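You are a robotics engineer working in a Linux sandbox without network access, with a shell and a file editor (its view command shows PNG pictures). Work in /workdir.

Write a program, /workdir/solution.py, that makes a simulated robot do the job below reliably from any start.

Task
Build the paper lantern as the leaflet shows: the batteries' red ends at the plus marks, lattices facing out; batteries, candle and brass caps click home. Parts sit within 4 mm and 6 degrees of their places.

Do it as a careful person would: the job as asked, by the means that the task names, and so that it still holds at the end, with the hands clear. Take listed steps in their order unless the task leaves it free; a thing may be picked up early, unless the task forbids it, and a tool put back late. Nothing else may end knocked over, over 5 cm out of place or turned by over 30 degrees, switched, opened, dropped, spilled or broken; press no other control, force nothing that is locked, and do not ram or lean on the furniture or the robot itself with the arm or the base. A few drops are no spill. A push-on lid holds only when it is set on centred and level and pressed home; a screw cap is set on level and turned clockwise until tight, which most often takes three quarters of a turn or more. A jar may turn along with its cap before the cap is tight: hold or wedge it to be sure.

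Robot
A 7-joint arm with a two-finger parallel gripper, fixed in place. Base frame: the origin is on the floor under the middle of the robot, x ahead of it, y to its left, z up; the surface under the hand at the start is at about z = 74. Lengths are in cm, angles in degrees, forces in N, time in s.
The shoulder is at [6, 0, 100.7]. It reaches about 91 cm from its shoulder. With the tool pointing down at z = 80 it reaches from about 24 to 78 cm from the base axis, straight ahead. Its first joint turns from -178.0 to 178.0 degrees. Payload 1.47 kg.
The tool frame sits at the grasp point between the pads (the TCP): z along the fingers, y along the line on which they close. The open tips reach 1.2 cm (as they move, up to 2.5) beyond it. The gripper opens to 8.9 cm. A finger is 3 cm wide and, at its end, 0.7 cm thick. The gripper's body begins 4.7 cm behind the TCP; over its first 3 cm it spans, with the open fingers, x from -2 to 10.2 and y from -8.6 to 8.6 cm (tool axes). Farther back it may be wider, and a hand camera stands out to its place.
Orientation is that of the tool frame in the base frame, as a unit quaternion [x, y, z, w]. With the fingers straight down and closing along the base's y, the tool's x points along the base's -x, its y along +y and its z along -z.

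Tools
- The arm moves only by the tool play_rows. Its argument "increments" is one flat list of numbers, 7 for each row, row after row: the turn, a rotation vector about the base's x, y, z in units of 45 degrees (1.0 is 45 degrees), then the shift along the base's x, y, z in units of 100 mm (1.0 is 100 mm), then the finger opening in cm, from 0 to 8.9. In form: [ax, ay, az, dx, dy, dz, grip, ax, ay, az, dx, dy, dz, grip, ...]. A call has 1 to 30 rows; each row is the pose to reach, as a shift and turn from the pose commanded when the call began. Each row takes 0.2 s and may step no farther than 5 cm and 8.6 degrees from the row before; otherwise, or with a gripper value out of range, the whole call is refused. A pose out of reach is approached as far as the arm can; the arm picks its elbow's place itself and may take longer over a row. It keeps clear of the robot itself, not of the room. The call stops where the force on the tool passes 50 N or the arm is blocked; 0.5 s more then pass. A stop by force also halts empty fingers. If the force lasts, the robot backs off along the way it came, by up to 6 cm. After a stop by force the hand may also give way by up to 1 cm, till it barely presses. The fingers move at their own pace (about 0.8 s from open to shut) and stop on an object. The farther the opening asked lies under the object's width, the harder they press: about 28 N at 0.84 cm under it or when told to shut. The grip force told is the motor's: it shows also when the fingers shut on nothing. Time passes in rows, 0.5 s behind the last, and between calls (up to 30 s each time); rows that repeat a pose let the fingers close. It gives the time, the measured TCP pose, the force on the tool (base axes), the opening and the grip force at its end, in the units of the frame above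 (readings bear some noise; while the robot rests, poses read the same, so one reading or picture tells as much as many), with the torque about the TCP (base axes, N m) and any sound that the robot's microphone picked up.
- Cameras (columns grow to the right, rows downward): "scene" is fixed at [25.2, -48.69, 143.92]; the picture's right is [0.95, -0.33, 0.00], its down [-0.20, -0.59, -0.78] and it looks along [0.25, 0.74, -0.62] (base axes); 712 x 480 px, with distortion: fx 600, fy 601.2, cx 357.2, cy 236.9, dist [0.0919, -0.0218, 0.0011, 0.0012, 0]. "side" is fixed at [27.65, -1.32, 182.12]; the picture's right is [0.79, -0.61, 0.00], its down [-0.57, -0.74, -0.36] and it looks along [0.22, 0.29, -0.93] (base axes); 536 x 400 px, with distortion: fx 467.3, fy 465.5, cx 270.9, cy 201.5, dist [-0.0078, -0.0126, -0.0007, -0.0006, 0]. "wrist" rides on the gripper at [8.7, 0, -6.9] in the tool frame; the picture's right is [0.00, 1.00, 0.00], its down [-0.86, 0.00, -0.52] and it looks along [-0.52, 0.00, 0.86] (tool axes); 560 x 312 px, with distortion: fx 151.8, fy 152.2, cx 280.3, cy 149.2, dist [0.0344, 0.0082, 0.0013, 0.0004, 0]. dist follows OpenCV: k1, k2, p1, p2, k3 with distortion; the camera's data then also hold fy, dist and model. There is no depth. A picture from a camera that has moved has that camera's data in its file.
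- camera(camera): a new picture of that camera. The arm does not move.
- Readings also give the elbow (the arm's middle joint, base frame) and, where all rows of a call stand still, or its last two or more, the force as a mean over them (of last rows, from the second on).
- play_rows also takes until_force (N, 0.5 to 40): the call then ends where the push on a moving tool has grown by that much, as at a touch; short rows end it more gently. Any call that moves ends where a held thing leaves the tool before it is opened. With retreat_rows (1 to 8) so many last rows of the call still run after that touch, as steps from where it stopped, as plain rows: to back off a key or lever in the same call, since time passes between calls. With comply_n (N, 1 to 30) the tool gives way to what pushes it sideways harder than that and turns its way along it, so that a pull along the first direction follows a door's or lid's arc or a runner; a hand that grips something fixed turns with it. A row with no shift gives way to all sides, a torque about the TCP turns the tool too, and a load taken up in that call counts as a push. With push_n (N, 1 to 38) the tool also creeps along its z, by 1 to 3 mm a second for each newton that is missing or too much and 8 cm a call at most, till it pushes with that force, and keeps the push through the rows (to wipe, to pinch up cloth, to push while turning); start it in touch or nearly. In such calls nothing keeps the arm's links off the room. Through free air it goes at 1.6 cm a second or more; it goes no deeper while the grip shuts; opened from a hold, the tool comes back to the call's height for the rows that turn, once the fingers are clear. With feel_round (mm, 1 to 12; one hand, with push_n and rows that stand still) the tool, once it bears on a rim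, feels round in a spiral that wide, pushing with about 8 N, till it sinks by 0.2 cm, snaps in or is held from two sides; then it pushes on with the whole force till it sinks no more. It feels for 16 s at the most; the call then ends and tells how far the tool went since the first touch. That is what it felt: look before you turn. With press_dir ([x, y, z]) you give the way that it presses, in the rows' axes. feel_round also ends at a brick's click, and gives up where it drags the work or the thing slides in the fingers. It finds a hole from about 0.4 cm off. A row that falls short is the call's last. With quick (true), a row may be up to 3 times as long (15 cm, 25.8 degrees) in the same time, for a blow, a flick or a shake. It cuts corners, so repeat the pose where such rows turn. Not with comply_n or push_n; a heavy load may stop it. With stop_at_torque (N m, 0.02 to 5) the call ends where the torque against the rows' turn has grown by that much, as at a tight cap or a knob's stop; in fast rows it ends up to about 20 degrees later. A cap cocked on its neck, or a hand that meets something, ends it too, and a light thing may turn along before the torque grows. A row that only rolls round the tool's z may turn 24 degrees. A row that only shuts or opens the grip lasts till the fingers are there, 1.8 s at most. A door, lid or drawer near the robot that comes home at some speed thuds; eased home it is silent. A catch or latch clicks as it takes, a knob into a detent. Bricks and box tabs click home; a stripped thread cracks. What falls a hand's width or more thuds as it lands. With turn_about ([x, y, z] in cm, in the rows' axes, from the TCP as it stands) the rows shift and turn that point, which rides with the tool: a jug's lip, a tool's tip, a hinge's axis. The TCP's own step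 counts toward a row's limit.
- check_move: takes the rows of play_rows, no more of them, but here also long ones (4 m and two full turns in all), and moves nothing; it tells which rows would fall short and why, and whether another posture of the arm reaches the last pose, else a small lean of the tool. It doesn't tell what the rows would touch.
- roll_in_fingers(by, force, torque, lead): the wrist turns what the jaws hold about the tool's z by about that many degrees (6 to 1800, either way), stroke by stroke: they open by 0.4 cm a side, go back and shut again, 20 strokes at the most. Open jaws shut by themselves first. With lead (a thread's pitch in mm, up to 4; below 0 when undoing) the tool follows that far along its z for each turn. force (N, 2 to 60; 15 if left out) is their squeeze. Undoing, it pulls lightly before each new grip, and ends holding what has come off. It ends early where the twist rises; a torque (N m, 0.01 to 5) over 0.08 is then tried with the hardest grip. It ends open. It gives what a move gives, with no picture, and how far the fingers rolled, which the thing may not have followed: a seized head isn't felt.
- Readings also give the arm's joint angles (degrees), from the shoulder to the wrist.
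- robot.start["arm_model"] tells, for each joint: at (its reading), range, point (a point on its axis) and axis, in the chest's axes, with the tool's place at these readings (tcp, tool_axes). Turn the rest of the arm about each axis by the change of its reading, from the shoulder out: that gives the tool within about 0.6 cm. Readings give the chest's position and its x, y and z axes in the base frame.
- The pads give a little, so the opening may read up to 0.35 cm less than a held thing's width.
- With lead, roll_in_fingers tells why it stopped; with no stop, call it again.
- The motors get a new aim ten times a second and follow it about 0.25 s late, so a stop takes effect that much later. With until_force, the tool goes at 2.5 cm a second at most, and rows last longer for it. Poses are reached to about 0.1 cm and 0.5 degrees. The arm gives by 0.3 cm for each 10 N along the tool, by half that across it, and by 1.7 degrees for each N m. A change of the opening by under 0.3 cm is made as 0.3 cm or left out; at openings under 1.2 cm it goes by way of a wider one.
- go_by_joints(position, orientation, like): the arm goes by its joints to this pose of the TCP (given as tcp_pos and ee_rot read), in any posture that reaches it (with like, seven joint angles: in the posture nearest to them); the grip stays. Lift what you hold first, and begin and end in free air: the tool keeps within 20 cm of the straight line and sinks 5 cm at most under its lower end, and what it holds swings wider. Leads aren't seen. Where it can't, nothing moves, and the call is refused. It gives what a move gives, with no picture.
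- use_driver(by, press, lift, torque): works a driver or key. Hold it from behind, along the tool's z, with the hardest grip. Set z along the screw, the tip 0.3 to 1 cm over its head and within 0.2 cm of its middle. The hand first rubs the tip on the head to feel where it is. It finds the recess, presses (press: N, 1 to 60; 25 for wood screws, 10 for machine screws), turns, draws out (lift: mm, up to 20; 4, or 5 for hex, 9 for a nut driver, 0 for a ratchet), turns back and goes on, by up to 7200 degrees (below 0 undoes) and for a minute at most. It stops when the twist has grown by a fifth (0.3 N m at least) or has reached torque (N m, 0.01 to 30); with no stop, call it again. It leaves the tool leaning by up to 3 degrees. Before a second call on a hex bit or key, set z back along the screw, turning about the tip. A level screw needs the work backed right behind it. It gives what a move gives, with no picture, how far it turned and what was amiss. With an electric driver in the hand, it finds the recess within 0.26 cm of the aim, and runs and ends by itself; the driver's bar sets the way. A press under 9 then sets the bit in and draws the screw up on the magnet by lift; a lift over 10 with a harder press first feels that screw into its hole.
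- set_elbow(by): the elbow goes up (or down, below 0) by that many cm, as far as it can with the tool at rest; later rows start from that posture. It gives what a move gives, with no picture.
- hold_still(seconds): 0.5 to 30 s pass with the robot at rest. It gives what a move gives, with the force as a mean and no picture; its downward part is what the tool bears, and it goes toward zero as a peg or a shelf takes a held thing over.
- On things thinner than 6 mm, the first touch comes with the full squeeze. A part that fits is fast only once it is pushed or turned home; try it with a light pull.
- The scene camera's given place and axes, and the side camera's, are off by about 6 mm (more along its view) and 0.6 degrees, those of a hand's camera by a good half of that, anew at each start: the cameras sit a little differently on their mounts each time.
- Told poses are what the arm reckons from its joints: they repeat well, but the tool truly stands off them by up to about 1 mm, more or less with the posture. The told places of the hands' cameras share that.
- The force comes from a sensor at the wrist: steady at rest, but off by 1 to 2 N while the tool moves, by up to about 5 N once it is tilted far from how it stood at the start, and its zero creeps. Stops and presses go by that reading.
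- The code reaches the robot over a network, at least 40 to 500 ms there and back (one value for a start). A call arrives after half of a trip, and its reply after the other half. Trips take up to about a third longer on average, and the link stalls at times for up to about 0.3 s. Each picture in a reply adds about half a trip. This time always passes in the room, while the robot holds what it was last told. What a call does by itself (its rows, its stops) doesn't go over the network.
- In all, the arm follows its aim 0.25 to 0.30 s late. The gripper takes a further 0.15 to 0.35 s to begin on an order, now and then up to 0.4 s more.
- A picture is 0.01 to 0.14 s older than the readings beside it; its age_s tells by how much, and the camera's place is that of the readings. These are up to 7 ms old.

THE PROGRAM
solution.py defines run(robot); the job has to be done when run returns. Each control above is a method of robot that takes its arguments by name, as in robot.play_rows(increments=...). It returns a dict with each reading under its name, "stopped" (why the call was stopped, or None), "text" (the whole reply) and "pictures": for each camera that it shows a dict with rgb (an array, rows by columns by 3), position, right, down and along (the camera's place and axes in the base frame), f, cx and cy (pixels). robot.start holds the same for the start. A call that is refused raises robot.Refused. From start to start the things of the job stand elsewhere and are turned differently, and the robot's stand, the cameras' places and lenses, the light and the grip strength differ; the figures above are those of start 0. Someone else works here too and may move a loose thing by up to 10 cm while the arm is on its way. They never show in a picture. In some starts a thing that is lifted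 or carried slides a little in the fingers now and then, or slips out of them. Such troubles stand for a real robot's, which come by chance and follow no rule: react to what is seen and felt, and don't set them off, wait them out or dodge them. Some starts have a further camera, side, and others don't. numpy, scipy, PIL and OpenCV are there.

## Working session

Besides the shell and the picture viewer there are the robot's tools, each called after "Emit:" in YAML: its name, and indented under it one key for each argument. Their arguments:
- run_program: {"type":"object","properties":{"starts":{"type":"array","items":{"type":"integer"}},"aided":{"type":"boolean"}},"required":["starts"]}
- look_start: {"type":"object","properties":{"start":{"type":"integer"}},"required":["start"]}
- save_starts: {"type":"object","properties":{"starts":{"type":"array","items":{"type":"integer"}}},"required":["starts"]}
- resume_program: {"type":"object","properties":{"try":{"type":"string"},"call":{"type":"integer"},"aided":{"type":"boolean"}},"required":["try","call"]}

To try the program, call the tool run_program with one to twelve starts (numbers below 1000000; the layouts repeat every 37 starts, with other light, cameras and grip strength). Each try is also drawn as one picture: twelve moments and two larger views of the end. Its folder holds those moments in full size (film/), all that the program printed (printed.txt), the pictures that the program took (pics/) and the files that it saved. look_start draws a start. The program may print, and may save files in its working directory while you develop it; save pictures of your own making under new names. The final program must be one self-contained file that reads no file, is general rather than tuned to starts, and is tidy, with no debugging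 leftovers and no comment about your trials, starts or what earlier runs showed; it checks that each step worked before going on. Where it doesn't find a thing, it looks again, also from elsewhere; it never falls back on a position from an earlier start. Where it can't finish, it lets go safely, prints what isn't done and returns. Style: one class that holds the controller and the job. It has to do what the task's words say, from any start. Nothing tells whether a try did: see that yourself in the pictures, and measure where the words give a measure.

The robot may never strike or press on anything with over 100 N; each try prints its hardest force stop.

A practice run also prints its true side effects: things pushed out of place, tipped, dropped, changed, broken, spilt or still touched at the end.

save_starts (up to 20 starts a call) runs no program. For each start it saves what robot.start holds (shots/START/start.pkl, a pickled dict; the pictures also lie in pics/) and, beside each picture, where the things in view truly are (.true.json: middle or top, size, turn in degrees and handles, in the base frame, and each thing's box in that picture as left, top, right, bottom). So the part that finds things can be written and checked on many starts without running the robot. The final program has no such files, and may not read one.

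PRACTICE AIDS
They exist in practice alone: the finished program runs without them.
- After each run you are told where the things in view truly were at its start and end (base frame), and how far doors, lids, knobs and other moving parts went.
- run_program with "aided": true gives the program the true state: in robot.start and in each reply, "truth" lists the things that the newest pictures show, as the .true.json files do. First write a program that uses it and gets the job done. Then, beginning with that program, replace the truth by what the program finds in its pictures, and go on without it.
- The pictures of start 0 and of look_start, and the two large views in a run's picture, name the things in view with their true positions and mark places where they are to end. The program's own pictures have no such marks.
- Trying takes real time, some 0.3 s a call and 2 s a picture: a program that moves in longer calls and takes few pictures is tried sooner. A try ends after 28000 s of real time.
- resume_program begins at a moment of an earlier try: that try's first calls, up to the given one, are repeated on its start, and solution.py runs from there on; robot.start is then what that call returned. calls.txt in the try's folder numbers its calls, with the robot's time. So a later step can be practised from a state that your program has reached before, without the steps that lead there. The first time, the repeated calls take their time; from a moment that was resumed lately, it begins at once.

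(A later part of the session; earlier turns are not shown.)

```bash
cd /workdir && wc -l src/* && cat src/c_fit.py
```

```text
   216 src/a_geom.py
   257 src/b_model.py
   198 src/c_fit.py
   260 src/d_find.py
   421 src/e_plan.py
   794 src/m_builder.py
  2146 total


# ---------------------------------------------------------------- pictures

def ramp(value, none, full):
    return np.clip((value - none) / (full - none), 0, 1)


def materials(rgb):
    """How much each pixel looks like each material, whatever the light and the camera's cast."""
    log = np.log(cv2.GaussianBlur(rgb, (0, 0), 0.7) + 8)
    red, yellow, light = log[..., 0] - log[..., 1], log[..., 1] - log[..., 2], log.mean(2)
    upper = np.s_[:len(rgb) * 55 // 100:2, ::2]
    bright, tint = light[upper] > np.percentile(light[upper], 90) - 0.6, (red + yellow)[upper]
    grey, board = bright & (tint < 0.62), bright & (tint > 0.8)
    white = [np.clip(np.median(c[upper][grey]), usual - 0.05, usual + 0.05) if grey.sum() > 300 else usual
             for c, usual in ((red, 0.18), (yellow, 0.23))]
    red, yellow = red - white[0], yellow - white[1]
    light = light - np.median(light[upper][board if board.sum() > 300 else bright])
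    tint, woody = red + yellow, red - 0.75 * yellow - 0.06 * light
    return dict(
        grey=ramp(tint, 0.38, 0.22) * ramp(light, -1.2, -0.8), pale=ramp(tint, 0.38, 0.22) * ramp(light, -0.4, -0.2),
        table=ramp(tint, 0.3, 0.4) * ramp(woody, 0.1, 0.06) * ramp(light, -0.6, -0.4),
        wood=ramp(woody, 0.05, 0.1) * ramp(woody, 0.5, 0.4) * ramp(red, 0.1, 0.2),
        timber=ramp(red, 0.1, 0.25) * ramp(light, 0.1, -0.2),
        red=ramp(red - yellow, 0.3, 0.5), pink=ramp(red - yellow, 0.22, 0.45),
        dark=ramp(tint, 0.15, 0) * ramp(light, 0, -0.2),
        brass=ramp(yellow - red, 0.2, 0.4), flame=ramp(yellow - red, 0.08, 0.2) * ramp(yellow, 0.15, 0.3),
        cream=ramp(yellow, 0.02, 0.06) * ramp(yellow, 0.26, 0.18) * ramp(red, 0.15, 0.09) * ramp(light, 0, 0.3))


def make_view(picture, tool, opening):
    """A picture of the hand's camera, with all that is needed to measure in it."""
    axes = np.c_[picture["right"], picture["down"], picture["along"]]
    rgb = np.asarray(picture["rgb"])[..., :3].astype(np.float32)
    return SimpleNamespace(
        smooth=cv2.GaussianBlur(rgb, (0, 0), 0.5), tool=tool, opening=opening,
        materials={name: np.uint8(255 * share) for name, share in materials(rgb).items()},
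        told=pose(Rotation.from_matrix(axes).as_matrix(), picture["position"]), fix=np.eye(4),
        focal=np.array([picture["f"], picture.get("fy", picture["f"])], float),
        centre=np.array([picture["cx"], picture["cy"]], float),
        dist=np.array(picture.get("dist", np.zeros(5)), float), size=np.array(rgb.shape[1::-1]))


def camera_of(view):
    return view.told @ view.fix


def to_pixels(view, local):
    """Pixels of points given in the camera's frame; points out of sight go far outside."""
    depth = np.maximum(local[..., 2], 1e-3)
    x, y = local[..., 0] / depth, local[..., 1] / depth
    k1, k2, p1, p2, k3 = view.dist
    r2 = x * x + y * y
    limit = 1.5 * ((view.size / 2 / view.focal) ** 2).sum()
    near = np.minimum(r2, limit)
    gain = 1 + near * (k1 + near * (k2 + near * k3))
    inside = r2 < limit
    u = x * gain + inside * (2 * p1 * x * y + p2 * (r2 + 2 * x * x))
    v = y * gain + inside * (p1 * (r2 + 2 * y * y) + 2 * p2 * x * y)
    return np.clip(np.stack([u, v], -1) * view.focal + view.centre, -3000, 3000)


def project(view, points):
    return to_pixels(view, apply(inverse(camera_of(view)), points))


def in_frame(view, pixels, margin=2):
    return ((pixels > margin) & (pixels < view.size - 1 - margin)).all(-1)


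def sample(image, pixels):
    grid = np.ascontiguousarray(pixels, np.float32)
    table = grid.reshape(-1, grid.shape[-2], 2)
    values = cv2.remap(image, table, None, cv2.INTER_LINEAR, borderMode=cv2.BORDER_REPLICATE)
    return values.reshape(grid.shape[:-1] + image.shape[2:])


def hidden_from(eye, points, screens):
    """Which points lie behind any of the screens, given as (solids, pose)."""
    hidden = np.zeros(len(points), bool)
    ends = points + 0.25 * unit(eye - points)
    for solids, T in screens:
        back = inverse(T)
        hidden |= blocked(solids, apply(back, eye), apply(back, ends), 0.06)
    return hidden


def screens_for(view, model, T, others):
    """The hand and those of the other things that may stand between the camera and a model."""
    eye = camera_of(view)[:3, 3]
    to = apply(T, model.middle) - eye
    screens = [(hand_solids(view.opening), view.tool)]
    for other in others:
        at = apply(other.pose, other.model.middle) - eye
        share = np.clip(at @ to / (to @ to), 0, 1)
        if np.linalg.norm(at - share * to) < other.model.radius + model.radius:
            screens.append((other.model.solids, other.pose))
    return screens


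def visible_edges(view, model, T, others=()):
    """The numbers of the model's edge points that the view should show."""
    camera = camera_of(view)[:3, 3]
    eye = apply(inverse(T), camera)
    look = unit(eye - model.points)
    f1, f2 = (look * model.n1).sum(1), (look * model.n2).sum(1)
    shown = np.flatnonzero((f1 * f2 < 0) | (model.sharp & (f1 > 0.08) & (f2 > 0.08)))
    shown = shown[in_frame(view, project(view, apply(T, model.points[shown])), 4)]
    if len(shown):
        shown = shown[~blocked(model.solids, eye, model.points[shown] + 0.05 * look[shown], -0.01)]
        shown = shown[~hidden_from(camera, apply(T, model.points[shown]), screens_for(view, model, T, others))]
    return shown


CONTRAST = np.array([[0.3, 0.5, 0.2], [0.9, -0.9, 0], [0.3, 0.4, -0.7]], np.float32).T


def edge_search(view, pixels, along, reach):
    """Offsets across each expected edge to the likeliest real edge, and that edge's strength."""
    across = along[:, ::-1] * (1, -1)
    offsets = np.arange(-np.ceil(reach) - 1, np.ceil(reach) + 1.01, 0.5)
    line = pixels[:, None] + offsets[None, :, None] * across[:, None]
    profile = sum(sample(view.smooth, line + k * along[:, None]) for k in (-1, 0, 1)) / 3
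    profile = 6 * profile / np.sqrt(profile.mean(1, keepdims=True) + 15) @ CONTRAST
    slope = np.linalg.norm(profile[:, 2:] - profile[:, :-2], axis=2)
    before, at, after = slope[:, :-2], slope[:, 1:-1], slope[:, 2:]
    offsets = offsets[2:-2]
    merit = ((at >= before) & (at > after)) * at / (at + 4) * np.exp(-0.5 * (offsets / (0.7 * reach)) ** 2)
    rows, best = np.arange(len(pixels)), merit.argmax(1)
    before, at, after = before[rows, best], at[rows, best], after[rows, best]
    fine = 0.25 * (before - after) / np.minimum(before - 2 * at + after, -1e-6)
    return offsets[best] + np.clip(fine, -0.25, 0.25), np.where(merit[rows, best] > 0, at, 0), across


def edge_terms(view, model, T, shown, pivot, reach):
    """Per edge point: its miss in pixels, its length, its clearness and how part and camera move it."""
    to_camera = inverse(camera_of(view))
    world = apply(T, model.points[shown])
    local = apply(to_camera, world)
    around = to_pixels(view, local[:, None] + 0.01 * np.eye(4, 3))
    pixels, lens = around[:, 3], (around[:, :3] - around[:, 3:]) / 0.01
    step = np.einsum("nji,nj->ni", lens, model.steps[shown] @ (to_camera @ T)[:3, :3].T)
    miss, strength, across = edge_search(view, pixels, unit(step), reach)
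    pull = np.einsum("ni,nji->nj", across, lens)
    own = pull @ (to_camera @ pivot)[:3, :3]
    slopes = np.c_[own, np.radians(np.cross(apply(inverse(pivot), world), own)),
                   -pull, -np.radians(np.cross(local, pull))]
    return miss, np.minimum(np.linalg.norm(step, axis=1), 5), strength ** 2 / (strength ** 2 + 9), slopes


def fit(model, T, views, spread, others=(), reaches=(6, 4, 3, 2, 1.5, 1.5), pivot=None, camera_spread=None):
    """Moves a model until its edges lie on those in the views.

    spread says how far the pose may be off along and about the axes of the pivot.
    With camera_spread, the correction of the views' common camera is found too.
    """
    free = 6 if camera_spread is None else 12
    prior = np.diag(1 / np.r_[spread, camera_spread if free == 12 else []] ** 2)
    pivot = T if pivot is None else pivot
    on_pivot, total, chosen = inverse(pivot) @ T, np.zeros(free), None
    for count, reach in enumerate(reaches):
        if count % 3 == 0:
            chosen = [(view, shown) for view in views for shown in [visible_edges(view, model, T, others)] if len(shown)]
        if not chosen:
            return SimpleNamespace(model=model, pose=T, score=0.0, seen=0.0, error=np.asarray(spread, float))
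        miss, length, clear, J = map(np.concatenate, zip(
            *(edge_terms(view, model, T, shown, pivot, reach) for view, shown in chosen)))
        J, change = J[:, :free], np.zeros(free)
        for _ in range(4):
            weight = length * clear / (1 + ((miss - J @ change) / (0.3 * reach)) ** 2) ** 2 / reach ** 2
            normal = J.T @ (weight[:, None] * J) + prior
            change = np.linalg.solve(normal, J.T @ (weight * miss) - prior @ total)
        total += change
        pivot = pivot @ nudge(change[:6])
        T = pivot @ on_pivot
        if free == 12:
            fix = views[0].fix @ nudge(change[6:])
            for view in views:
                view.fix = fix
    agree = clear * np.exp(-0.5 * ((miss - J @ change) / 0.6) ** 2)
    return SimpleNamespace(model=model, pose=T, score=(length * agree).sum() / length.sum(), seen=length.sum(),
                           error=np.sqrt(np.diag(np.linalg.inv(normal)))[:6])


def colour_match(model, T, views, others=()):
    """How well the views show the model's colours at this pose, from 0 to 1."""
    points = apply(T, np.vstack([group for _, group in model.colours]))
    owner = np.repeat(np.arange(len(model.colours)), [len(group) for _, group in model.colours])
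    total, weight = np.full(len(model.colours), 0.004), np.full(len(model.colours), 0.01)
    for view in views:
        eye, pixels = camera_of(view)[:3, 3], project(view, points)
        shown = in_frame(view, pixels) & ~hidden_from(eye, points, screens_for(view, model, T, others))
        trust = shown * (20 / np.linalg.norm(points - eye, axis=1)) ** 2
        for k, (material, _) in enumerate(model.colours):
            total[k] += trust[owner == k] @ sample(view.materials[material], pixels[owner == k]) / 255
            weight[k] += trust[owner == k].sum()
    return (total / weight).mean()
```

```bash
cd /workdir && cat dev/t41.py && cat dev/lib.py && cat build.py
```

```text
import cv2,glob,numpy as np,re
np.set_printoptions(precision=2,suppress=True,linewidth=200)
def stats(f):
    rgb=cv2.imread(f)[...,::-1].astype(np.float32); log=np.log(cv2.GaussianBlur(rgb,(0,0),.7)+8)
    red,yellow,light=log[...,0]-log[...,1],log[...,1]-log[...,2],log.mean(2); u=np.s_[:len(rgb)*55//100:2,::2]
    br=light[u]>np.percentile(light[u],90)-.6
    return np.c_[red[u][br],yellow[u][br],light[u][br]],np.array([np.median(c[285:305,230:330]) for c in (red,yellow,light)])
runs={}
for d in sorted(glob.glob('/workdir/runs/0[23]*_start*')):
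    fs=sorted(glob.glob(d+'/pics/0[0-2]*wrist.png'))[1:9]
    if len(fs)>5: runs[int(d.split('start')[1])]=fs
rows=[]
for s,fs in sorted(runs.items()):
    S=[stats(f) for f in fs]; P=np.vstack([a for a,_ in S]); t=P[:,0]+P[:,1]
    th=cv2.threshold(np.uint8(np.clip(t*120,0,255)),0,255,cv2.THRESH_OTSU)[0]/120
    rows.append(np.r_[s,np.median(P[t<th],0),np.median(P[t>=th],0),np.median([b for _,b in S],0),th])
R=np.array(rows); print(len(R)); print('      grey r y l | table r y l | body r y l | otsu')
for q in (0,5,50,95,100): print(q,np.percentile(R[:,1:],q,axis=0))
print('table-grey',np.percentile(R[:,4:7]-R[:,1:4],(0,50,100),axis=0).T.ravel()); print('body-grey',np.percentile(R[:,7:10]-R[:,1:4],(0,50,100),axis=0).T.ravel())
for r in R[np.argsort(R[:,1]+R[:,2])][[0,1,2,-4,-3,-2,-1]]: print(r)
import sys,glob,pickle; sys.path.insert(0,'/workdir')
for _f in sorted(glob.glob('/workdir/src/*.py'))+['/workdir/dev/hook.py']: exec(compile(open(_f).read(),_f,'exec'))
from tl import save,up,tile,load,truth
np.set_printoptions(precision=2,suppress=True,linewidth=170)
def oldlog(run):
    out=[]
    for p in pickle.load(open(f'/workdir/runs/{run}/log.pkl','rb')):
        w=p['f']<200
        v=make_view(p,pose(p['R'],p['p']),p['g']); v.name=p['name']; v.wrist=w; v.truth=p.get('truth'); out.append(v)
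    return out
def rundir(r): return sorted(glob.glob(f'/workdir/runs/{r}*'),key=len)[0]
def fits(r):
    out={}; f=open(rundir(r)+'/fits.pkl','rb')
    while True:
        try: d=pickle.load(f)
        except EOFError: return out
        out[d['k']]=d
def ck(r,n):
    b=ck0(r,n)
    for t in b.things: t.__dict__.setdefault("shunned",[]); t.__dict__.setdefault("haunts",[]); t.__dict__.setdefault("examined",True)
    return b
def ck0(r,n):
    b=LanternBuilder.__new__(LanternBuilder); b.__dict__.update(_U(open(f'{rundir(r)}/ck_{n}.pkl','rb')).load()); b.note=lambda *a:None; return b
def world(d): 
    out=[thing(_NAMED[n],T) for n,T,lost in d['things'] if not lost]
    return out
def draw(view,items,k=4,others=(),pad=14,box=None,gam=.8):
    pts=[]
    for m,T in items:
        sh=visible_edges(view,m,T,others); pts.append(project(view,apply(T,m.points[sh])))
    P=np.vstack(pts) if pts else np.zeros((0,2))
    if box is None:
        Q=P if len(P) else project(view,apply(items[0][1],items[0][0].corners))
        lo=np.clip(Q.min(0)-pad,0,view.size-20).astype(int);hi=np.clip(Q.max(0)+pad,lo+20,view.size).astype(int)
    else: lo,hi=np.array(box[:2]),np.array(box[2:])
    if k>20: k=k/max(hi-lo)
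    im=up((255*(view.smooth[lo[1]:hi[1],lo[0]:hi[0]].clip(0,255)/255)**gam).astype(np.uint8),k)
    for u in P: cv2.circle(im,tuple(np.round(((u-lo+.5)*k-.5)*16).astype(int)),13,(0,255,255),-1,cv2.LINE_AA,4)
    return im
def plane(v,T,r1,r2,k,grid=1.):
    "picture of the xy plane of T"
    a,b=np.meshgrid(np.arange(r1[0],r1[1],1/k),np.arange(r2[1],r2[0],-1/k))
    m=project(v,apply(T,np.dstack([a,b,0*a]))).astype(np.float32)
    im=cv2.remap(v.smooth,m,None,cv2.INTER_CUBIC).clip(0,255);im=(255*(im/255)**.7).astype(np.uint8)
    for x in np.arange(np.ceil(r1[0]/grid),r1[1]/grid)*grid:
        for y in np.arange(np.ceil(r2[0]/grid),r2[1]/grid)*grid: cv2.circle(im,(int(round((x-r1[0])*k)),int(round((r2[1]-y)*k))),2 if x%1==0 and y%1==0 else 1,(0,255,255) if x and y else (255,0,255),-1)
    return im
def rayd(v,uv):
    K=np.array([[v.focal[0],0,v.centre[0]],[0,v.focal[1],v.centre[1]],[0,0,1]])
    n=cv2.undistortPointsIter(np.array(uv,float).reshape(-1,1,2),K,v.dist,None,None,(3,50,1e-9))[:,0]
    return unit(np.c_[n,np.ones(len(n))]@camera_of(v)[:3,:3].T)
def onz(v,uv,z):
    d=rayd(v,uv);c=camera_of(v)[:3,3];return c+d*((z-c[2])/d[:,2:])
def picview(run,n,b,opening=0.5):
    path=f'{rundir(run)}/pics/{n:03d}_wrist'; p=_pic(path); v=make_view(p,np.eye(4),opening); v.tool=v.told@inverse(b.camera); v.fix=b.fix; v.path=path; return v
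"usage: build.py final | build.py [stop=NAME] [resume=RUN:CALL]"
import sys,glob
src=''.join(open(f).read() for f in sorted(glob.glob('/workdir/src/*.py')))
if sys.argv[1:]==['final']:
    out=[]
    for l in src.split('\n'):
        if l.endswith('#DEV'): continue
        if l.endswith('#DEDENT'): l=l[4:-len('  #DEDENT')]
        out.append(l)
    src='\n'.join(out)
else:
    c=dict(a.split('=') for a in sys.argv[1:])
    if 'resume' in c: r,n=c['resume'].split(':'); c['resume']=(r,int(n))
    src+=f'\nCONFIG={c!r}\n'+open('/workdir/dev/hook.py').read()
compile(src,'solution.py','exec'); open('/workdir/solution.py','w').write(src); print(len(src.split('\n')),'lines')
```

```bash
cd /workdir && cat src/a_geom.py src/b_model.py
```

```text
"""Builds the paper lantern.

Lengths are in cm, angles in degrees and forces in N. A pose is a 4 x 4 matrix.
Every part has a model made of convex solids. The models are fitted to the edges
in the pictures, and they keep the hand clear of everything that has been seen.
"""
import contextlib
import itertools
import re
from types import SimpleNamespace

import cv2
import numpy as np
from scipy.spatial import ConvexHull, cKDTree
from scipy.spatial.transform import Rotation

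X, Y, Z = np.eye(3)
inverse = np.linalg.inv


# ---------------------------------------------------------------- poses

def unit(v):
    v = np.asarray(v, float)
    return v / np.maximum(np.linalg.norm(v, axis=-1, keepdims=True), 1e-12)


def pose(rotation=None, place=(0, 0, 0)):
    T = np.eye(4)
    if rotation is not None:
        T[:3, :3] = rotation
    T[:3, 3] = place
    return T


def shift(x=0.0, y=0.0, z=0.0):
    return pose(None, (x, y, z))


def turn(axis, angle):
    return pose(Rotation.from_rotvec(unit(axis) * np.radians(angle)).as_matrix())


def moved(T, by):
    return shift(*by) @ T


def nudge(v):
    """The pose given by a shift and a rotation vector in degrees."""
    return pose(Rotation.from_rotvec(np.radians(v[3:])).as_matrix(), v[:3])


def apply(T, points):
    return np.asarray(points, float) @ T[:3, :3].T + T[:3, 3]


def rotation_between(A, B):
    """The rotation vector, in degrees and base axes, that leads from A to B."""
    return np.degrees(Rotation.from_matrix(B[:3, :3] @ A[:3, :3].T).as_rotvec())


def apart(A, B):
    """The distance and the angle between two poses."""
    return np.linalg.norm(A[:3, 3] - B[:3, 3]), np.linalg.norm(rotation_between(A, B))


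def blend(A, B, share):
    T = nudge(np.r_[0, 0, 0, share * rotation_between(A, B)]) @ A
    T[:3, 3] = A[:3, 3] + share * (B[:3, 3] - A[:3, 3])
    return T


def bearing(v):
    return np.degrees(np.arctan2(v[1], v[0]))


def angle_between(a, b):
    return np.degrees(np.arccos(np.clip(unit(a) @ unit(b), -1, 1)))


def wrap(angle):
    return (angle + 180) % 360 - 180


def flat(x, y, z, yaw):
    return shift(x, y, z) @ turn(Z, yaw)


def hand_pose(place, heading, pitch=0.0):
    """Fingers down with the camera towards the heading; pitch swings the fingers that way."""
    return flat(*place, heading) @ turn(X, 180) @ turn(Y, pitch)


# ---------------------------------------------------------------- shapes

def along_edge(a, b, spacing):
    count = max(1, round(np.linalg.norm(b - a) / spacing))
    return a + (np.arange(count)[:, None] + 0.5) / count * (b - a)


def solid(corners):
    """A convex solid: its planes, its edges with the normals on either side, and points on them."""
    corners = np.unique(np.round(np.asarray(corners, float), 6), axis=0)
    hull = ConvexHull(corners)
    edges = []
    for face, others in enumerate(hull.neighbors):
        for k, other in enumerate(others):
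            n1, n2 = hull.equations[face, :3], hull.equations[other, :3]
            if other > face and n1 @ n2 < 0.99999:
                edges.append((*corners[np.delete(hull.simplices[face], k)], n1, n2))
    _, distinct = np.unique(np.round(hull.equations, 3) + 0.0, axis=0, return_index=True)
    middle = (corners.min(0) + corners.max(0)) / 2
    corners = corners[hull.vertices]
    return SimpleNamespace(corners=corners, planes=hull.equations[distinct], edges=edges, middle=middle,
                           radius=np.linalg.norm(corners - middle, axis=1).max(),
                           skin=np.vstack([corners] + [along_edge(a, b, 0.5) for a, b, _, _ in edges]))


def block(xs, ys, zs):
    """A box; a single number stands for that much to either side."""
    spans = [(-s, s) if np.isscalar(s) else s for s in (xs, ys, zs)]
    return solid(list(itertools.product(*spans)))


def ring(radius, z, count=24):
    a = np.arange(count) * 2 * np.pi / count
    return np.c_[radius * np.cos(a), radius * np.sin(a), np.full(count, z)]


def lathe(profile, count=24):
    """A round solid about z, from pairs of radius and height."""
    return solid(np.vstack([ring(r, z, count) for r, z in profile]))


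def placed(T, body):
    return SimpleNamespace(planes=body.planes @ inverse(T), middle=apply(T, body.middle), radius=body.radius)


def loop(points, normal):
    """A closed line drawn on a face."""
    points = np.asarray(points, float)
    return [(a, b, normal, normal) for a, b in zip(points, np.roll(points, -1, 0))]


def band(radius, z):
    """A line drawn round a cylinder."""
    points = ring(radius, z)
    return [(a, b, normal, normal) for a, b in zip(points, np.roll(points, -1, 0)) for normal in [unit((a + b) * (1, 1, 0))]]


def square(x, y, z, half):
    return [(x - half, y - half, z), (x + half, y - half, z), (x + half, y + half, z), (x - half, y + half, z)]


def depth_in(body, points):
    """How far points lie inside a solid; below zero outside."""
    return -(points @ body.planes[:, :3].T + body.planes[:, 3]).max(-1)


def shape(name, solids, marks=(), plain=(), spacing=0.3, middle=None, **traits):
    """A model, with points spread along the edges that its solids leave in the open.

    marks are further edges; plain solids take up room but have no edges worth looking for.
    """
    rows = []
    for owner, edges in [(body, body.edges) for body in solids] + [(None, marks)]:
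        for a, b, n1, n2 in edges:
            points = along_edge(a, b, spacing)
            free = np.ones(len(points), bool)
            for body in solids:
                if owner is not None and body is not owner:
                    for n, m in ((n1, n2), (n2, n1)):
                        free &= depth_in(body, points + 0.01 * (n - unit(m - (m @ n) * n))) < 0
            sharp = owner is None or n1 @ n2 < 0.7
            rows += [np.r_[p, (b - a) / len(points), n1, n2, sharp] for p in points[free]]
    rows = np.array(rows)
    solids = [*solids, *plain]
    corners = np.vstack([body.corners for body in solids])
    middle = (corners.min(0) + corners.max(0)) / 2 if middle is None else np.array(middle, float)
    return SimpleNamespace(name=name, solids=solids, corners=corners, middle=middle,
                           radius=np.linalg.norm(corners - middle, axis=1).max(),
                           points=rows[:, :3], steps=rows[:, 3:6], n1=rows[:, 6:9], n2=rows[:, 9:12],
                           sharp=rows[:, 12] > 0, **traits)


def joined(base, parts):
    """A model with the edges and solids of further ones, given as (model, pose), added to it."""
    whole, parts = SimpleNamespace(**vars(base)), [(base, np.eye(4)), *parts]
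    whole.solids = [placed(T, body) for model, T in parts for body in model.solids]
    whole.points = np.vstack([apply(T, model.points) for model, T in parts])
    whole.sharp = np.concatenate([model.sharp for model, _ in parts])
    for name in ("steps", "n1", "n2"):
        setattr(whole, name, np.vstack([getattr(model, name) @ T[:3, :3].T for model, T in parts]))
    whole.radius = np.linalg.norm(whole.points - base.middle, axis=1).max()
    return whole


def blocked(solids, eye, points, grow=0.0):
    """Which points the solids hide from the eye; all in the solids' frame."""
    rays = points - eye
    lengths = np.linalg.norm(rays, axis=1)
    rays = rays / lengths[:, None]
    hidden = np.zeros(len(points), bool)
    for body in solids:
        to = body.middle - eye
        near = np.flatnonzero((to @ to - (rays @ to) ** 2 < (body.radius + 2 * abs(grow)) ** 2) & ~hidden)
        if len(near):
            rate = rays[near] @ body.planes[:, :3].T
            rate[np.abs(rate) < 1e-9] = 1e-9
            t = (grow - body.planes[:, :3] @ eye - body.planes[:, 3]) / rate
            enter = np.where(rate < 0, t, 0).max(1)
            leave = np.minimum(np.where(rate > 0, t, np.inf).min(1), lengths[near])
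            hidden[near] = enter < leave
    return hidden


# ---------------------------------------------------------------- the hand

CAMERA_PLACE = np.array([8.7, 0, -6.9])
SIGHT = unit([-0.38, 0, 0.92])
WIDEST = 8.9
HAND_BODY = [
    solid([(sx * x, sy * y, z) for x, y, z in ((2.0, 4.8, -4.6), (2.3, 5.2, -5.5), (3.7, 5.0, -13))
           for sx in (-1, 1) for sy in (-1, 1)]),
    lathe([(5.0, -13), (5.0, -30)], 10),
    block((-5.5, -3), 2.2, (-13, -8.4))]
HAND_CAMERA = [
    solid([(x, y, z) for x, z in ((7.3, -7.6), (10.1, -5.9), (11.6, -8.5), (8.8, -10.2)) for y in (-1.6, 1.6)]),
    solid([(x, y, z) for x, z in ((8, -8.4), (9, -10), (3, -13.8), (3, -12)) for y in (-0.7, 0.7)])]
FINGER_CACHE = {}


def tip_reach(opening):
    """How far the finger tips stand beyond the TCP."""
    return np.sqrt(5.5 ** 2 - ((opening - 1.8) / 2) ** 2) - 3


def hand_solids(opening):
    """Fingers, links and body in the tool frame."""
    opening = round(opening * 20) / 20
    if opening not in FINGER_CACHE:
        y, z = opening / 2, tip_reach(opening)
        elbow_y, elbow_z = np.interp(opening, (0, 3.2, 6, 8.9), (5.1, 6.6, 7.7, 8.6)), z - 7.5
        outlines = [(1.5, [(y, z), (y + 0.7, z), (y + 0.7, z - 5), (y, z - 5)]),
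                    (1.0, [(y + 0.7, z - 1.5), (y + 1.3, z - 1.5), (y + 1.3, z - 5), (y + 0.7, z - 5)]),
                    (1.6, [(y + 0.1, z - 5), (y + 1.6, z - 4.3), (elbow_y, elbow_z + 0.6),
                           (elbow_y, elbow_z - 0.8), (3, -9.5)])]
        FINGER_CACHE[opening] = [solid([(x, side * y, z) for y, z in outline for x in (-half, half)])
                                 for half, outline in outlines for side in (-1, 1)] + HAND_BODY
    return FINGER_CACHE[opening]


# ---------------------------------------------------------------- the parts
#
# Traits of a model:
#   colours: (material, points) that tell it from other things and from itself turned round
#   plan:    (material, x span, y span, weight), how it looks from above at the height plan_z
#   lies:    the ways in which it rests on the ground under that plan
#   twins:   the turns about its z that leave it the same

ROUND = 24
TABLE = 74.0
MAT_TOP = TABLE + 0.8
CORNERS = [(6, 6), (-6, 6), (-6, -6), (6, -6)]


def spots(xs, ys, zs):
    return np.array(list(itertools.product(xs, ys, zs)), float)


def framed(material, x, y, rim):
    """The plan of a rectangle of some material with none of it round about."""
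    return [(material, (-x, x), (-y, y), 1)] + [
        (material, *spans, -0.25) for side in (-1, 1)
        for spans in ((sorted((side * (x + rim), side * (x + 2 * rim))), (-y, y)),
                      ((-x, x), sorted((side * (y + rim), side * (y + 2 * rim)))))]


def turned(lies, step):
    return [turn(Z, yaw) @ T for T in lies for yaw in range(0, 360, step)]


def mat_shape(name, holders, colours):
    """The origin lies in the top face; the holders are towards +y."""
    return shape(name, [block(14.4, 16.4, (-0.8, 0))], plain=holders, spacing=1.0, colours=colours,
                 plan=framed("pale", 14, 16, 1.2), plan_z=0.8, lies=turned([shift(z=0.8)], 90), twins=1)


def post_mat_shape():
    holders = [block((x - 1.3, x + 1.3), (4.9, 7.5), (0, 2)) for x in POST_ROW]
    cradles = [block((7.4, 12.6), (y - 0.4, y + 0.4), (0, 0.4)) for y in (-8.5, -13.5)]
    clips = [block((x - 0.3, x + 0.3), (y + side - 0.15, y + side + 0.15), (0, 1.15))
             for x in (8.1, 11.9) for y in (-8.5, -13.5) for side in (-0.88, 0.88)]
    return mat_shape("mat of the posts", holders + cradles + clips, [("timber", spots(POST_ROW, [6.2], [4, 7, 10]))])


def panel_mat_shape():
    racks = [block((x - 6.2, x + 6.2), (y - 0.9, y + 0.9), (0, 1.4)) for x in (-7.2, 7.2) for y in (0.5, 7.5)]
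    return mat_shape("mat of the panels", racks, [("pink", spots([4.5, 7.2, 9.9], [0.5, 7.5], [4, 8]))])


def leaflet_shape():
    """The origin lies in the lower edge; the board leans back towards +y."""
    board = solid([(x, y + back, z) for x in (-20.5, 20.5) for y, z in ((0, 0), (14.5, 25.1)) for back in (0, 0.3)])
    plan = [("grey", (-20, 20), (0.3, 6), 1), ("table", (-20, 20), (0.3, 6), -0.5), ("grey", (-20, 20), (-3, -0.5), -0.6),
            ("grey", (-24, -21.5), (-1, 0.5), -0.2), ("grey", (21.5, 24), (-1, 0.5), -0.2)]
    return shape("leaflet", [board], spacing=1.5, colours=[("grey", spots(range(-18, 19, 6), [0.4], [0.7]))],
                 plan=plan, plan_z=0, lies=[np.eye(4)], twins=1,
                 room=[solid([(x, y, z) for x in (-22.5, 22.5) for y, z in ((-0.4, 0), (13, 27), (19, 27), (19, 0))])])


def plinth_shape():
    """The origin lies in the top face; the plus marks are towards +x."""
    solids = [block(8, 8, (-2.8, 0)), lathe([(2.0, 0), (2.0, 0.7)])]
    marks = [edge for x, y in CORNERS for edge in loop(square(x, y, 0, 0.625), Z)] + loop(ring(1.6, 0.7), Z)
    for y in (-3.4, 3.4):
        solids.append(block(2.6, (y - 0.4, y + 0.4), (0, 0.4)))
        solids += [block(sorted((side * 2.62, side * 2.9)), (y - 0.5, y + 0.5), (0, 1.15)) for side in (-1, 1)]
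        solids += [block((x - 0.28, x + 0.28), sorted((y + side * 0.75, y + side * 1.01)), (0, 1.15))
                   for x in (-1.9, 1.9) for side in (-1, 1)]
    colours = [("wood", spots([-5, 5], [-1, 1], [0])), ("wood", spots([-2, 2], [-6, 6], [0])),
               ("pink", spots([3.3, 3.7], [-3.4, 3.4], [0.1]))]
    return shape("plinth", solids, marks, colours=colours, plan=framed("wood", 7.5, 7.5, 1.5), plan_z=2.8,
                 lies=turned([shift(z=2.8)], 90), twins=1)


def post_shape():
    """The origin lies in the shoulder; the grooves face +x and +y."""
    body, rim, floor = (0, 12), 0.375, 0.5
    tenon = solid(square(0, 0, 0, 0.58) + square(0, 0, -1.7, 0.58) + square(0, 0, -1.85, 0.43))
    solids = [block((-1, floor), (-1, floor), body), block((floor, 1), (-1, -rim), body),
              block((-1, -rim), (floor, 1), body), block((rim, 1), (rim, 1), body),
              lathe([(0.35, 12), (0.35, 13.9), (0.2, 14.4)], 12), tenon]
    lies = [shift(z=height) @ turn(Y, 90 + tilt) @ shift(z=-5.1) @ turn(Z, roll) for roll in (0, 90, 45)
            for tilt, height in ((0, 1), (0, 2.2), (0, 3), (-13, 2.6), (13, 2.6), (-28, 4.5), (28, 4.5))]
    return shape("post", solids, middle=(0, 0, 5.1), plan=framed("wood", 6.5, 0.8, 0.7), plan_z=1.5, lies=turned(lies, 180),
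                 colours=[("timber", spots([0], [0], [2, 4, 6, 8, 10])), ("brass", spots([0], [0], [13.2, 13.8]))],
                 twins=1)


def panel_shape(name, paper):
    """The origin lies in the lower edge; the lattice faces -y."""
    window = [(-4.45, 1), (4.45, 1), (4.45, 10.8), (-4.45, 10.8)]
    marks = [edge for side in (-1, 1) for edge in loop([(x, side * 0.3, z) for x, z in window], side * Y)]
    lies = [shift(z=0.3) @ turn(X, side) @ shift(z=-5.9) for side in (-90, 90)]
    plan = [(paper, (-4, 4), (-4.5, 4.5), 0.5), ("wood", (-5.4, 5.4), (5, 5.8), 0.25),
            ("wood", (-5.4, 5.4), (-5.8, -5), 0.25)]
    return shape(name, [block(5.45, 0.3, (0, 11.8))], marks, plan=plan, plan_z=0.6, lies=turned(lies, 180),
                 colours=[("timber", spots([-4, -2, 0, 2, 4], [0], [11.4]))],
                 twins=1)


def rail_shape():
    """The origin is the middle; the notches face +z."""
    solids = [block(8.4, 1, (-0.6, 0)), block(4.95, 1, (0, 0.6)),
              block((-8.4, -7.05), 1, (0, 0.6)), block((7.05, 8.4), 1, (0, 0.6))]
    marks = [edge for x in (-6, 6) for z, normal in ((0, Z), (-0.6, -Z)) for edge in loop(square(x, 0, z, 0.43), normal)]
    lies = [shift(z=0.6 + 0.4 * abs(np.sin(np.radians(roll)))) @ turn(X, roll) for roll in range(0, 360, 30)]
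    return shape("rail", solids, marks, colours=[("wood", spots([-7.7, -4, -2, 0, 2, 4, 7.7], [0], [0]))],
                 plan=framed("wood", 8, 0.7, 0.8), plan_z=1.2, lies=lies, twins=2)


def roof_shape():
    """The origin lies in the plug's lower face."""
    def outline(z):
        return [(a * p, b * q, z) for p, q in ((5.6, 4.0), (4.0, 5.6)) for a in (-1, 1) for b in (-1, 1)]
    solids = [solid(square(0, 0, 0, 4.7) + square(0, 0, 0.2, 4.9) + square(0, 0, 0.6, 4.9)),
              solid(outline(0.6) + outline(0.9) + square(0, 0, 2.2, 0.9)),
              lathe([(0.88, 2.2), (0.88, 4.2), (0.5, 4.6)], 16)]
    return shape("roof", solids, plan=framed("dark", 5, 5, 1), plan_z=1,
                 lies=[np.eye(4)] + turned([shift(z=0.1) @ turn(X, 7)], 90),
                 colours=[("dark", spots([-3.5, 3.5], [-3.5, 3.5], [1.2])), ("brass", spots([0], [0], [3.2]))],
                 twins=4)


def battery_shape():
    """The origin is the middle; the red end is towards +z."""
    plan = [("red", (1.1, 2.2), (-0.4, 0.4), 0.6), ("dark", (-2.2, 0.5), (-0.4, 0.4), 0.4)]
    return shape("battery", [lathe([(0.68, -2.48), (0.68, 2.38)])], band(0.68, 0.95), spacing=0.2, middle=(0, 0, 0), plan=plan, plan_z=0.7,
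                 colours=[("red", spots([0], [0], [1.5, 1.9])), ("dark", spots([0], [0], [-1.8, -0.8, 0]))],
                 lies=[shift(z=0.7 + abs(tilt) / 30) @ turn(Y, 90 + tilt) for tilt in (0, -14, 14)], twins=ROUND)


def candle_shape():
    """The origin lies in the base."""
    solids = [lathe([(1.5, 0), (1.5, 4.25)]), lathe([(0.3, 4.25), (0.44, 4.9), (0.3, 5.7), (0.1, 6.2)], 10)]
    return shape("candle", solids, middle=(0, 0, 2.1), plan=[("cream", (-1.6, 1.6), (-1.2, 1.2), 1)], plan_z=2,
                 colours=[("cream", spots([-0.7, 0.7], [-0.7, 0.7], [1, 2.5])), ("flame", spots([0], [0], [5.1, 5.5]))],
                 lies=[np.eye(4)] + turned([shift(-2.1, 0, 1.5) @ turn(Y, 90)], 45), twins=ROUND)


def cap_shape():
    """The origin lies in the open end."""
    return shape("cap", [lathe([(0.82, 0), (0.82, 1.2), (0.65, 1.55), (0.3, 1.8)], 20)], spacing=0.15,
                 plan=framed("brass", 0.5, 0.5, 1.2), plan_z=0.85,
                 colours=[("brass", spots([-0.3, 0.3], [-0.3, 0.3], [0.5, 1.1]))],
                 lies=[np.eye(4)] + turned([shift(-0.85, 0, 0.82) @ turn(Y, 90)], 45), twins=ROUND)


POST_ROW = (-9.5, -3, 3.5, 10)
POST_MAT, PANEL_MAT, LEAFLET = post_mat_shape(), panel_mat_shape(), leaflet_shape()
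PLINTH, POST, RAIL, ROOF = plinth_shape(), post_shape(), rail_shape(), roof_shape()
CREAM_PANEL, RED_PANEL = PANELS = panel_shape("cream panel", "cream"), panel_shape("red panel", "red")
BATTERY, CANDLE, CAP = battery_shape(), candle_shape(), cap_shape()
RACKED = {
    "mat of the posts": [(POST, shift(x, 6.2, 2)) for x in POST_ROW],
    "mat of the panels": [(model, shift(x, y)) for model, x in ((CREAM_PANEL, -7.2), (RED_PANEL, 7.2))
                          for y in (0.5, 7.5)]}
STOCK = [(POST_MAT, 1), (PANEL_MAT, 1), (LEAFLET, 1), (PLINTH, 1), (ROOF, 1), (RAIL, 4), (CANDLE, 1), (BATTERY, 2),
         (CAP, 4), (POST, 4), (CREAM_PANEL, 2), (RED_PANEL, 2)]


def leaflet_steps():
    """The seats, step by step as the leaflet shows them."""
    def sides(yaws, T):
        return [turn(Z, yaw) @ shift(y=-6) @ T for yaw in yaws]
    steps = [("batteries", BATTERY, [shift(0, y, 1.1) @ turn(Y, 90) for y in (-3.4, 3.4)], 0.75),
             ("candle", CANDLE, [np.eye(4)], 0.7),
             ("posts", POST, sides((0, 90, 180, 270), shift(x=-6)), 1.85),
             ("cream panels", CREAM_PANEL, sides((0, 180), np.eye(4)), 12),
             ("red panels", RED_PANEL, sides((90, 270), np.eye(4)), 12),
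             ("lower rails", RAIL, sides((0, 180), shift(z=12.6)), 2.4),
             ("upper rails", RAIL, sides((90, 270), shift(z=12.6) @ turn(X, 180)), 1.8),
             ("brass caps", CAP, [shift(x, y, 13.2) for x, y in CORNERS], 1.2),
             ("roof", ROOF, [shift(z=12.6)], 0.6)]
    return [(name, [SimpleNamespace(key=(name, k), model=model, pose=T, entry=entry, part=None, tries=0)
                    for k, T in enumerate(poses)]) for name, model, poses, entry in steps]


def way(axes, width, anchor, depth, contacts, least, cost=0.0, slant=0, thinnest=None):
    """A way to take a part: the fingers close along one of the axes (without axes: across z, or slanted that much).

    The anchor is best held that deep behind the tips; at least so many contacts must lie on the pads.
    A way with a cost only serves to move the part to where it can be taken better; the part may then
    turn between the fingers until it is at its thinnest.
    """
    return SimpleNamespace(axes=axes, width=width, anchor=np.array(anchor, float), depth=depth, contacts=contacts,
                           least=least, cost=cost, slant=slant, thinnest=thinnest or width)


def pinch(axes, width, z, depth, cost, **traits):
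    """A way to take a round part by a single point of its axis."""
    return way(axes, width, (0, 0, z), depth, spots([-0.1, 0.1], [-0.1, 0.1], [z]), 4, cost, **traits)


def on_axis(low, high):
    return spots([0], [0], np.arange(low, high + 0.01, 0.1))


FROM_TOP = way([Y], 0.6, (0, 0, 9.8), 2.5, spots(np.arange(-5, 5.1, 0.25), [0], [9.5, 10, 11.5]), 14)
POST_SIDE = np.vstack([on_axis(0.2, 11.8) + (across, across, 0) for across in (-0.6, 0, 0.6)])
RAIL_SIDE = spots(np.arange(-4.5, 4.6, 0.25), [0], [-0.4, 0, 0.4])
WAYS = {
    "battery": [way(None, 1.4, (0, 0, 0), 0.4, on_axis(-2.3, 2.3), 9), pinch([Z], 5, 0, 0.45, 1.0)]
    + [way(None, 1.4, (0, 0, z), 0.4, on_axis(-2.3, 2.3), 7, 1.5) for z in (-1.5, 1.5)],
    "candle": [way(None, 3, (0, 0, 2.6), 1.0, on_axis(0.2, 4.1), 14), pinch([Z], 6.2, 3.1, 1.0, 3.0, thinnest=5.8)]
    + [way(None, 3, (0, 0, z), 1.0, on_axis(0.2, 4.1), 8, 2.0) for z in (0.8, 3.6)],
    "post": [way([X, Y], 2, (0, 0, 9.4), 1.4, on_axis(7, 11.8), 18)]
    + [way([X, Y], 2, (0, 0, z), 1.0, POST_SIDE, 30, 0.6) for z in (2, 5, 7.5, 9.5)]
    + [way(turn(Z, roll)[:3, :2].T, 2.25, (0, 0, z), 0.9, POST_SIDE, 30, 1.5) for z in (2, 6, 10) for roll in (-20, 20)],
    "cream panel": [FROM_TOP], "red panel": [FROM_TOP],
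    "rail": [way([Y], 2, (0, 0, 0), 0.35, RAIL_SIDE, 9)]
    + [way([turn(X, side * roll)[:3, 1]], 2.3, (0, 0, 0), 0.55, spots(np.arange(-4.5, 4.6, 0.25), [0], [0]), 9, 1.0, thinnest=2)
       for roll in (11, 22, 31, 40) for side in (-1, 1)]
    + [way([axis], width, (0, 0, 0), depth, RAIL_SIDE, 4, 1.5) for axis, width, depth in ((Y, 2, 0.1), (Z, 1.2, 0.5))],
    "cap": [way(None, 1.64, (0, 0, 0.7), 0.5, on_axis(0.1, 1.2), 7), pinch([Z], 1.8, 0.9, 0.55, 1.5)]
    + [pinch(None, 2.05, 0.75, 0.55, 2.5, slant=slant, thinnest=1.64) for slant in (22, 45, 67)],
    "roof": [way(None, 1.76, (0, 0, 3.4), 0.9, on_axis(2.4, 4.2), 11)]}
LIFT = {"post": 2.8}
RIGHTS_ITSELF = {"cap": 24, "candle": 16, "rail": 12, "battery": 16}
RESTS = {"battery": [None], "candle": [Z, None], "cap": [Z, None], "post": [Z, None], "rail": [Z, -Z, X, -X]}
PRESSING = {"battery": (0.7, 0), "candle": (4.25, 1.8), "cap": (1.8, 0)}
WORKING = {"batteries": (1, 1), "candle": (0, 0), "brass caps": (0, 0)}
```

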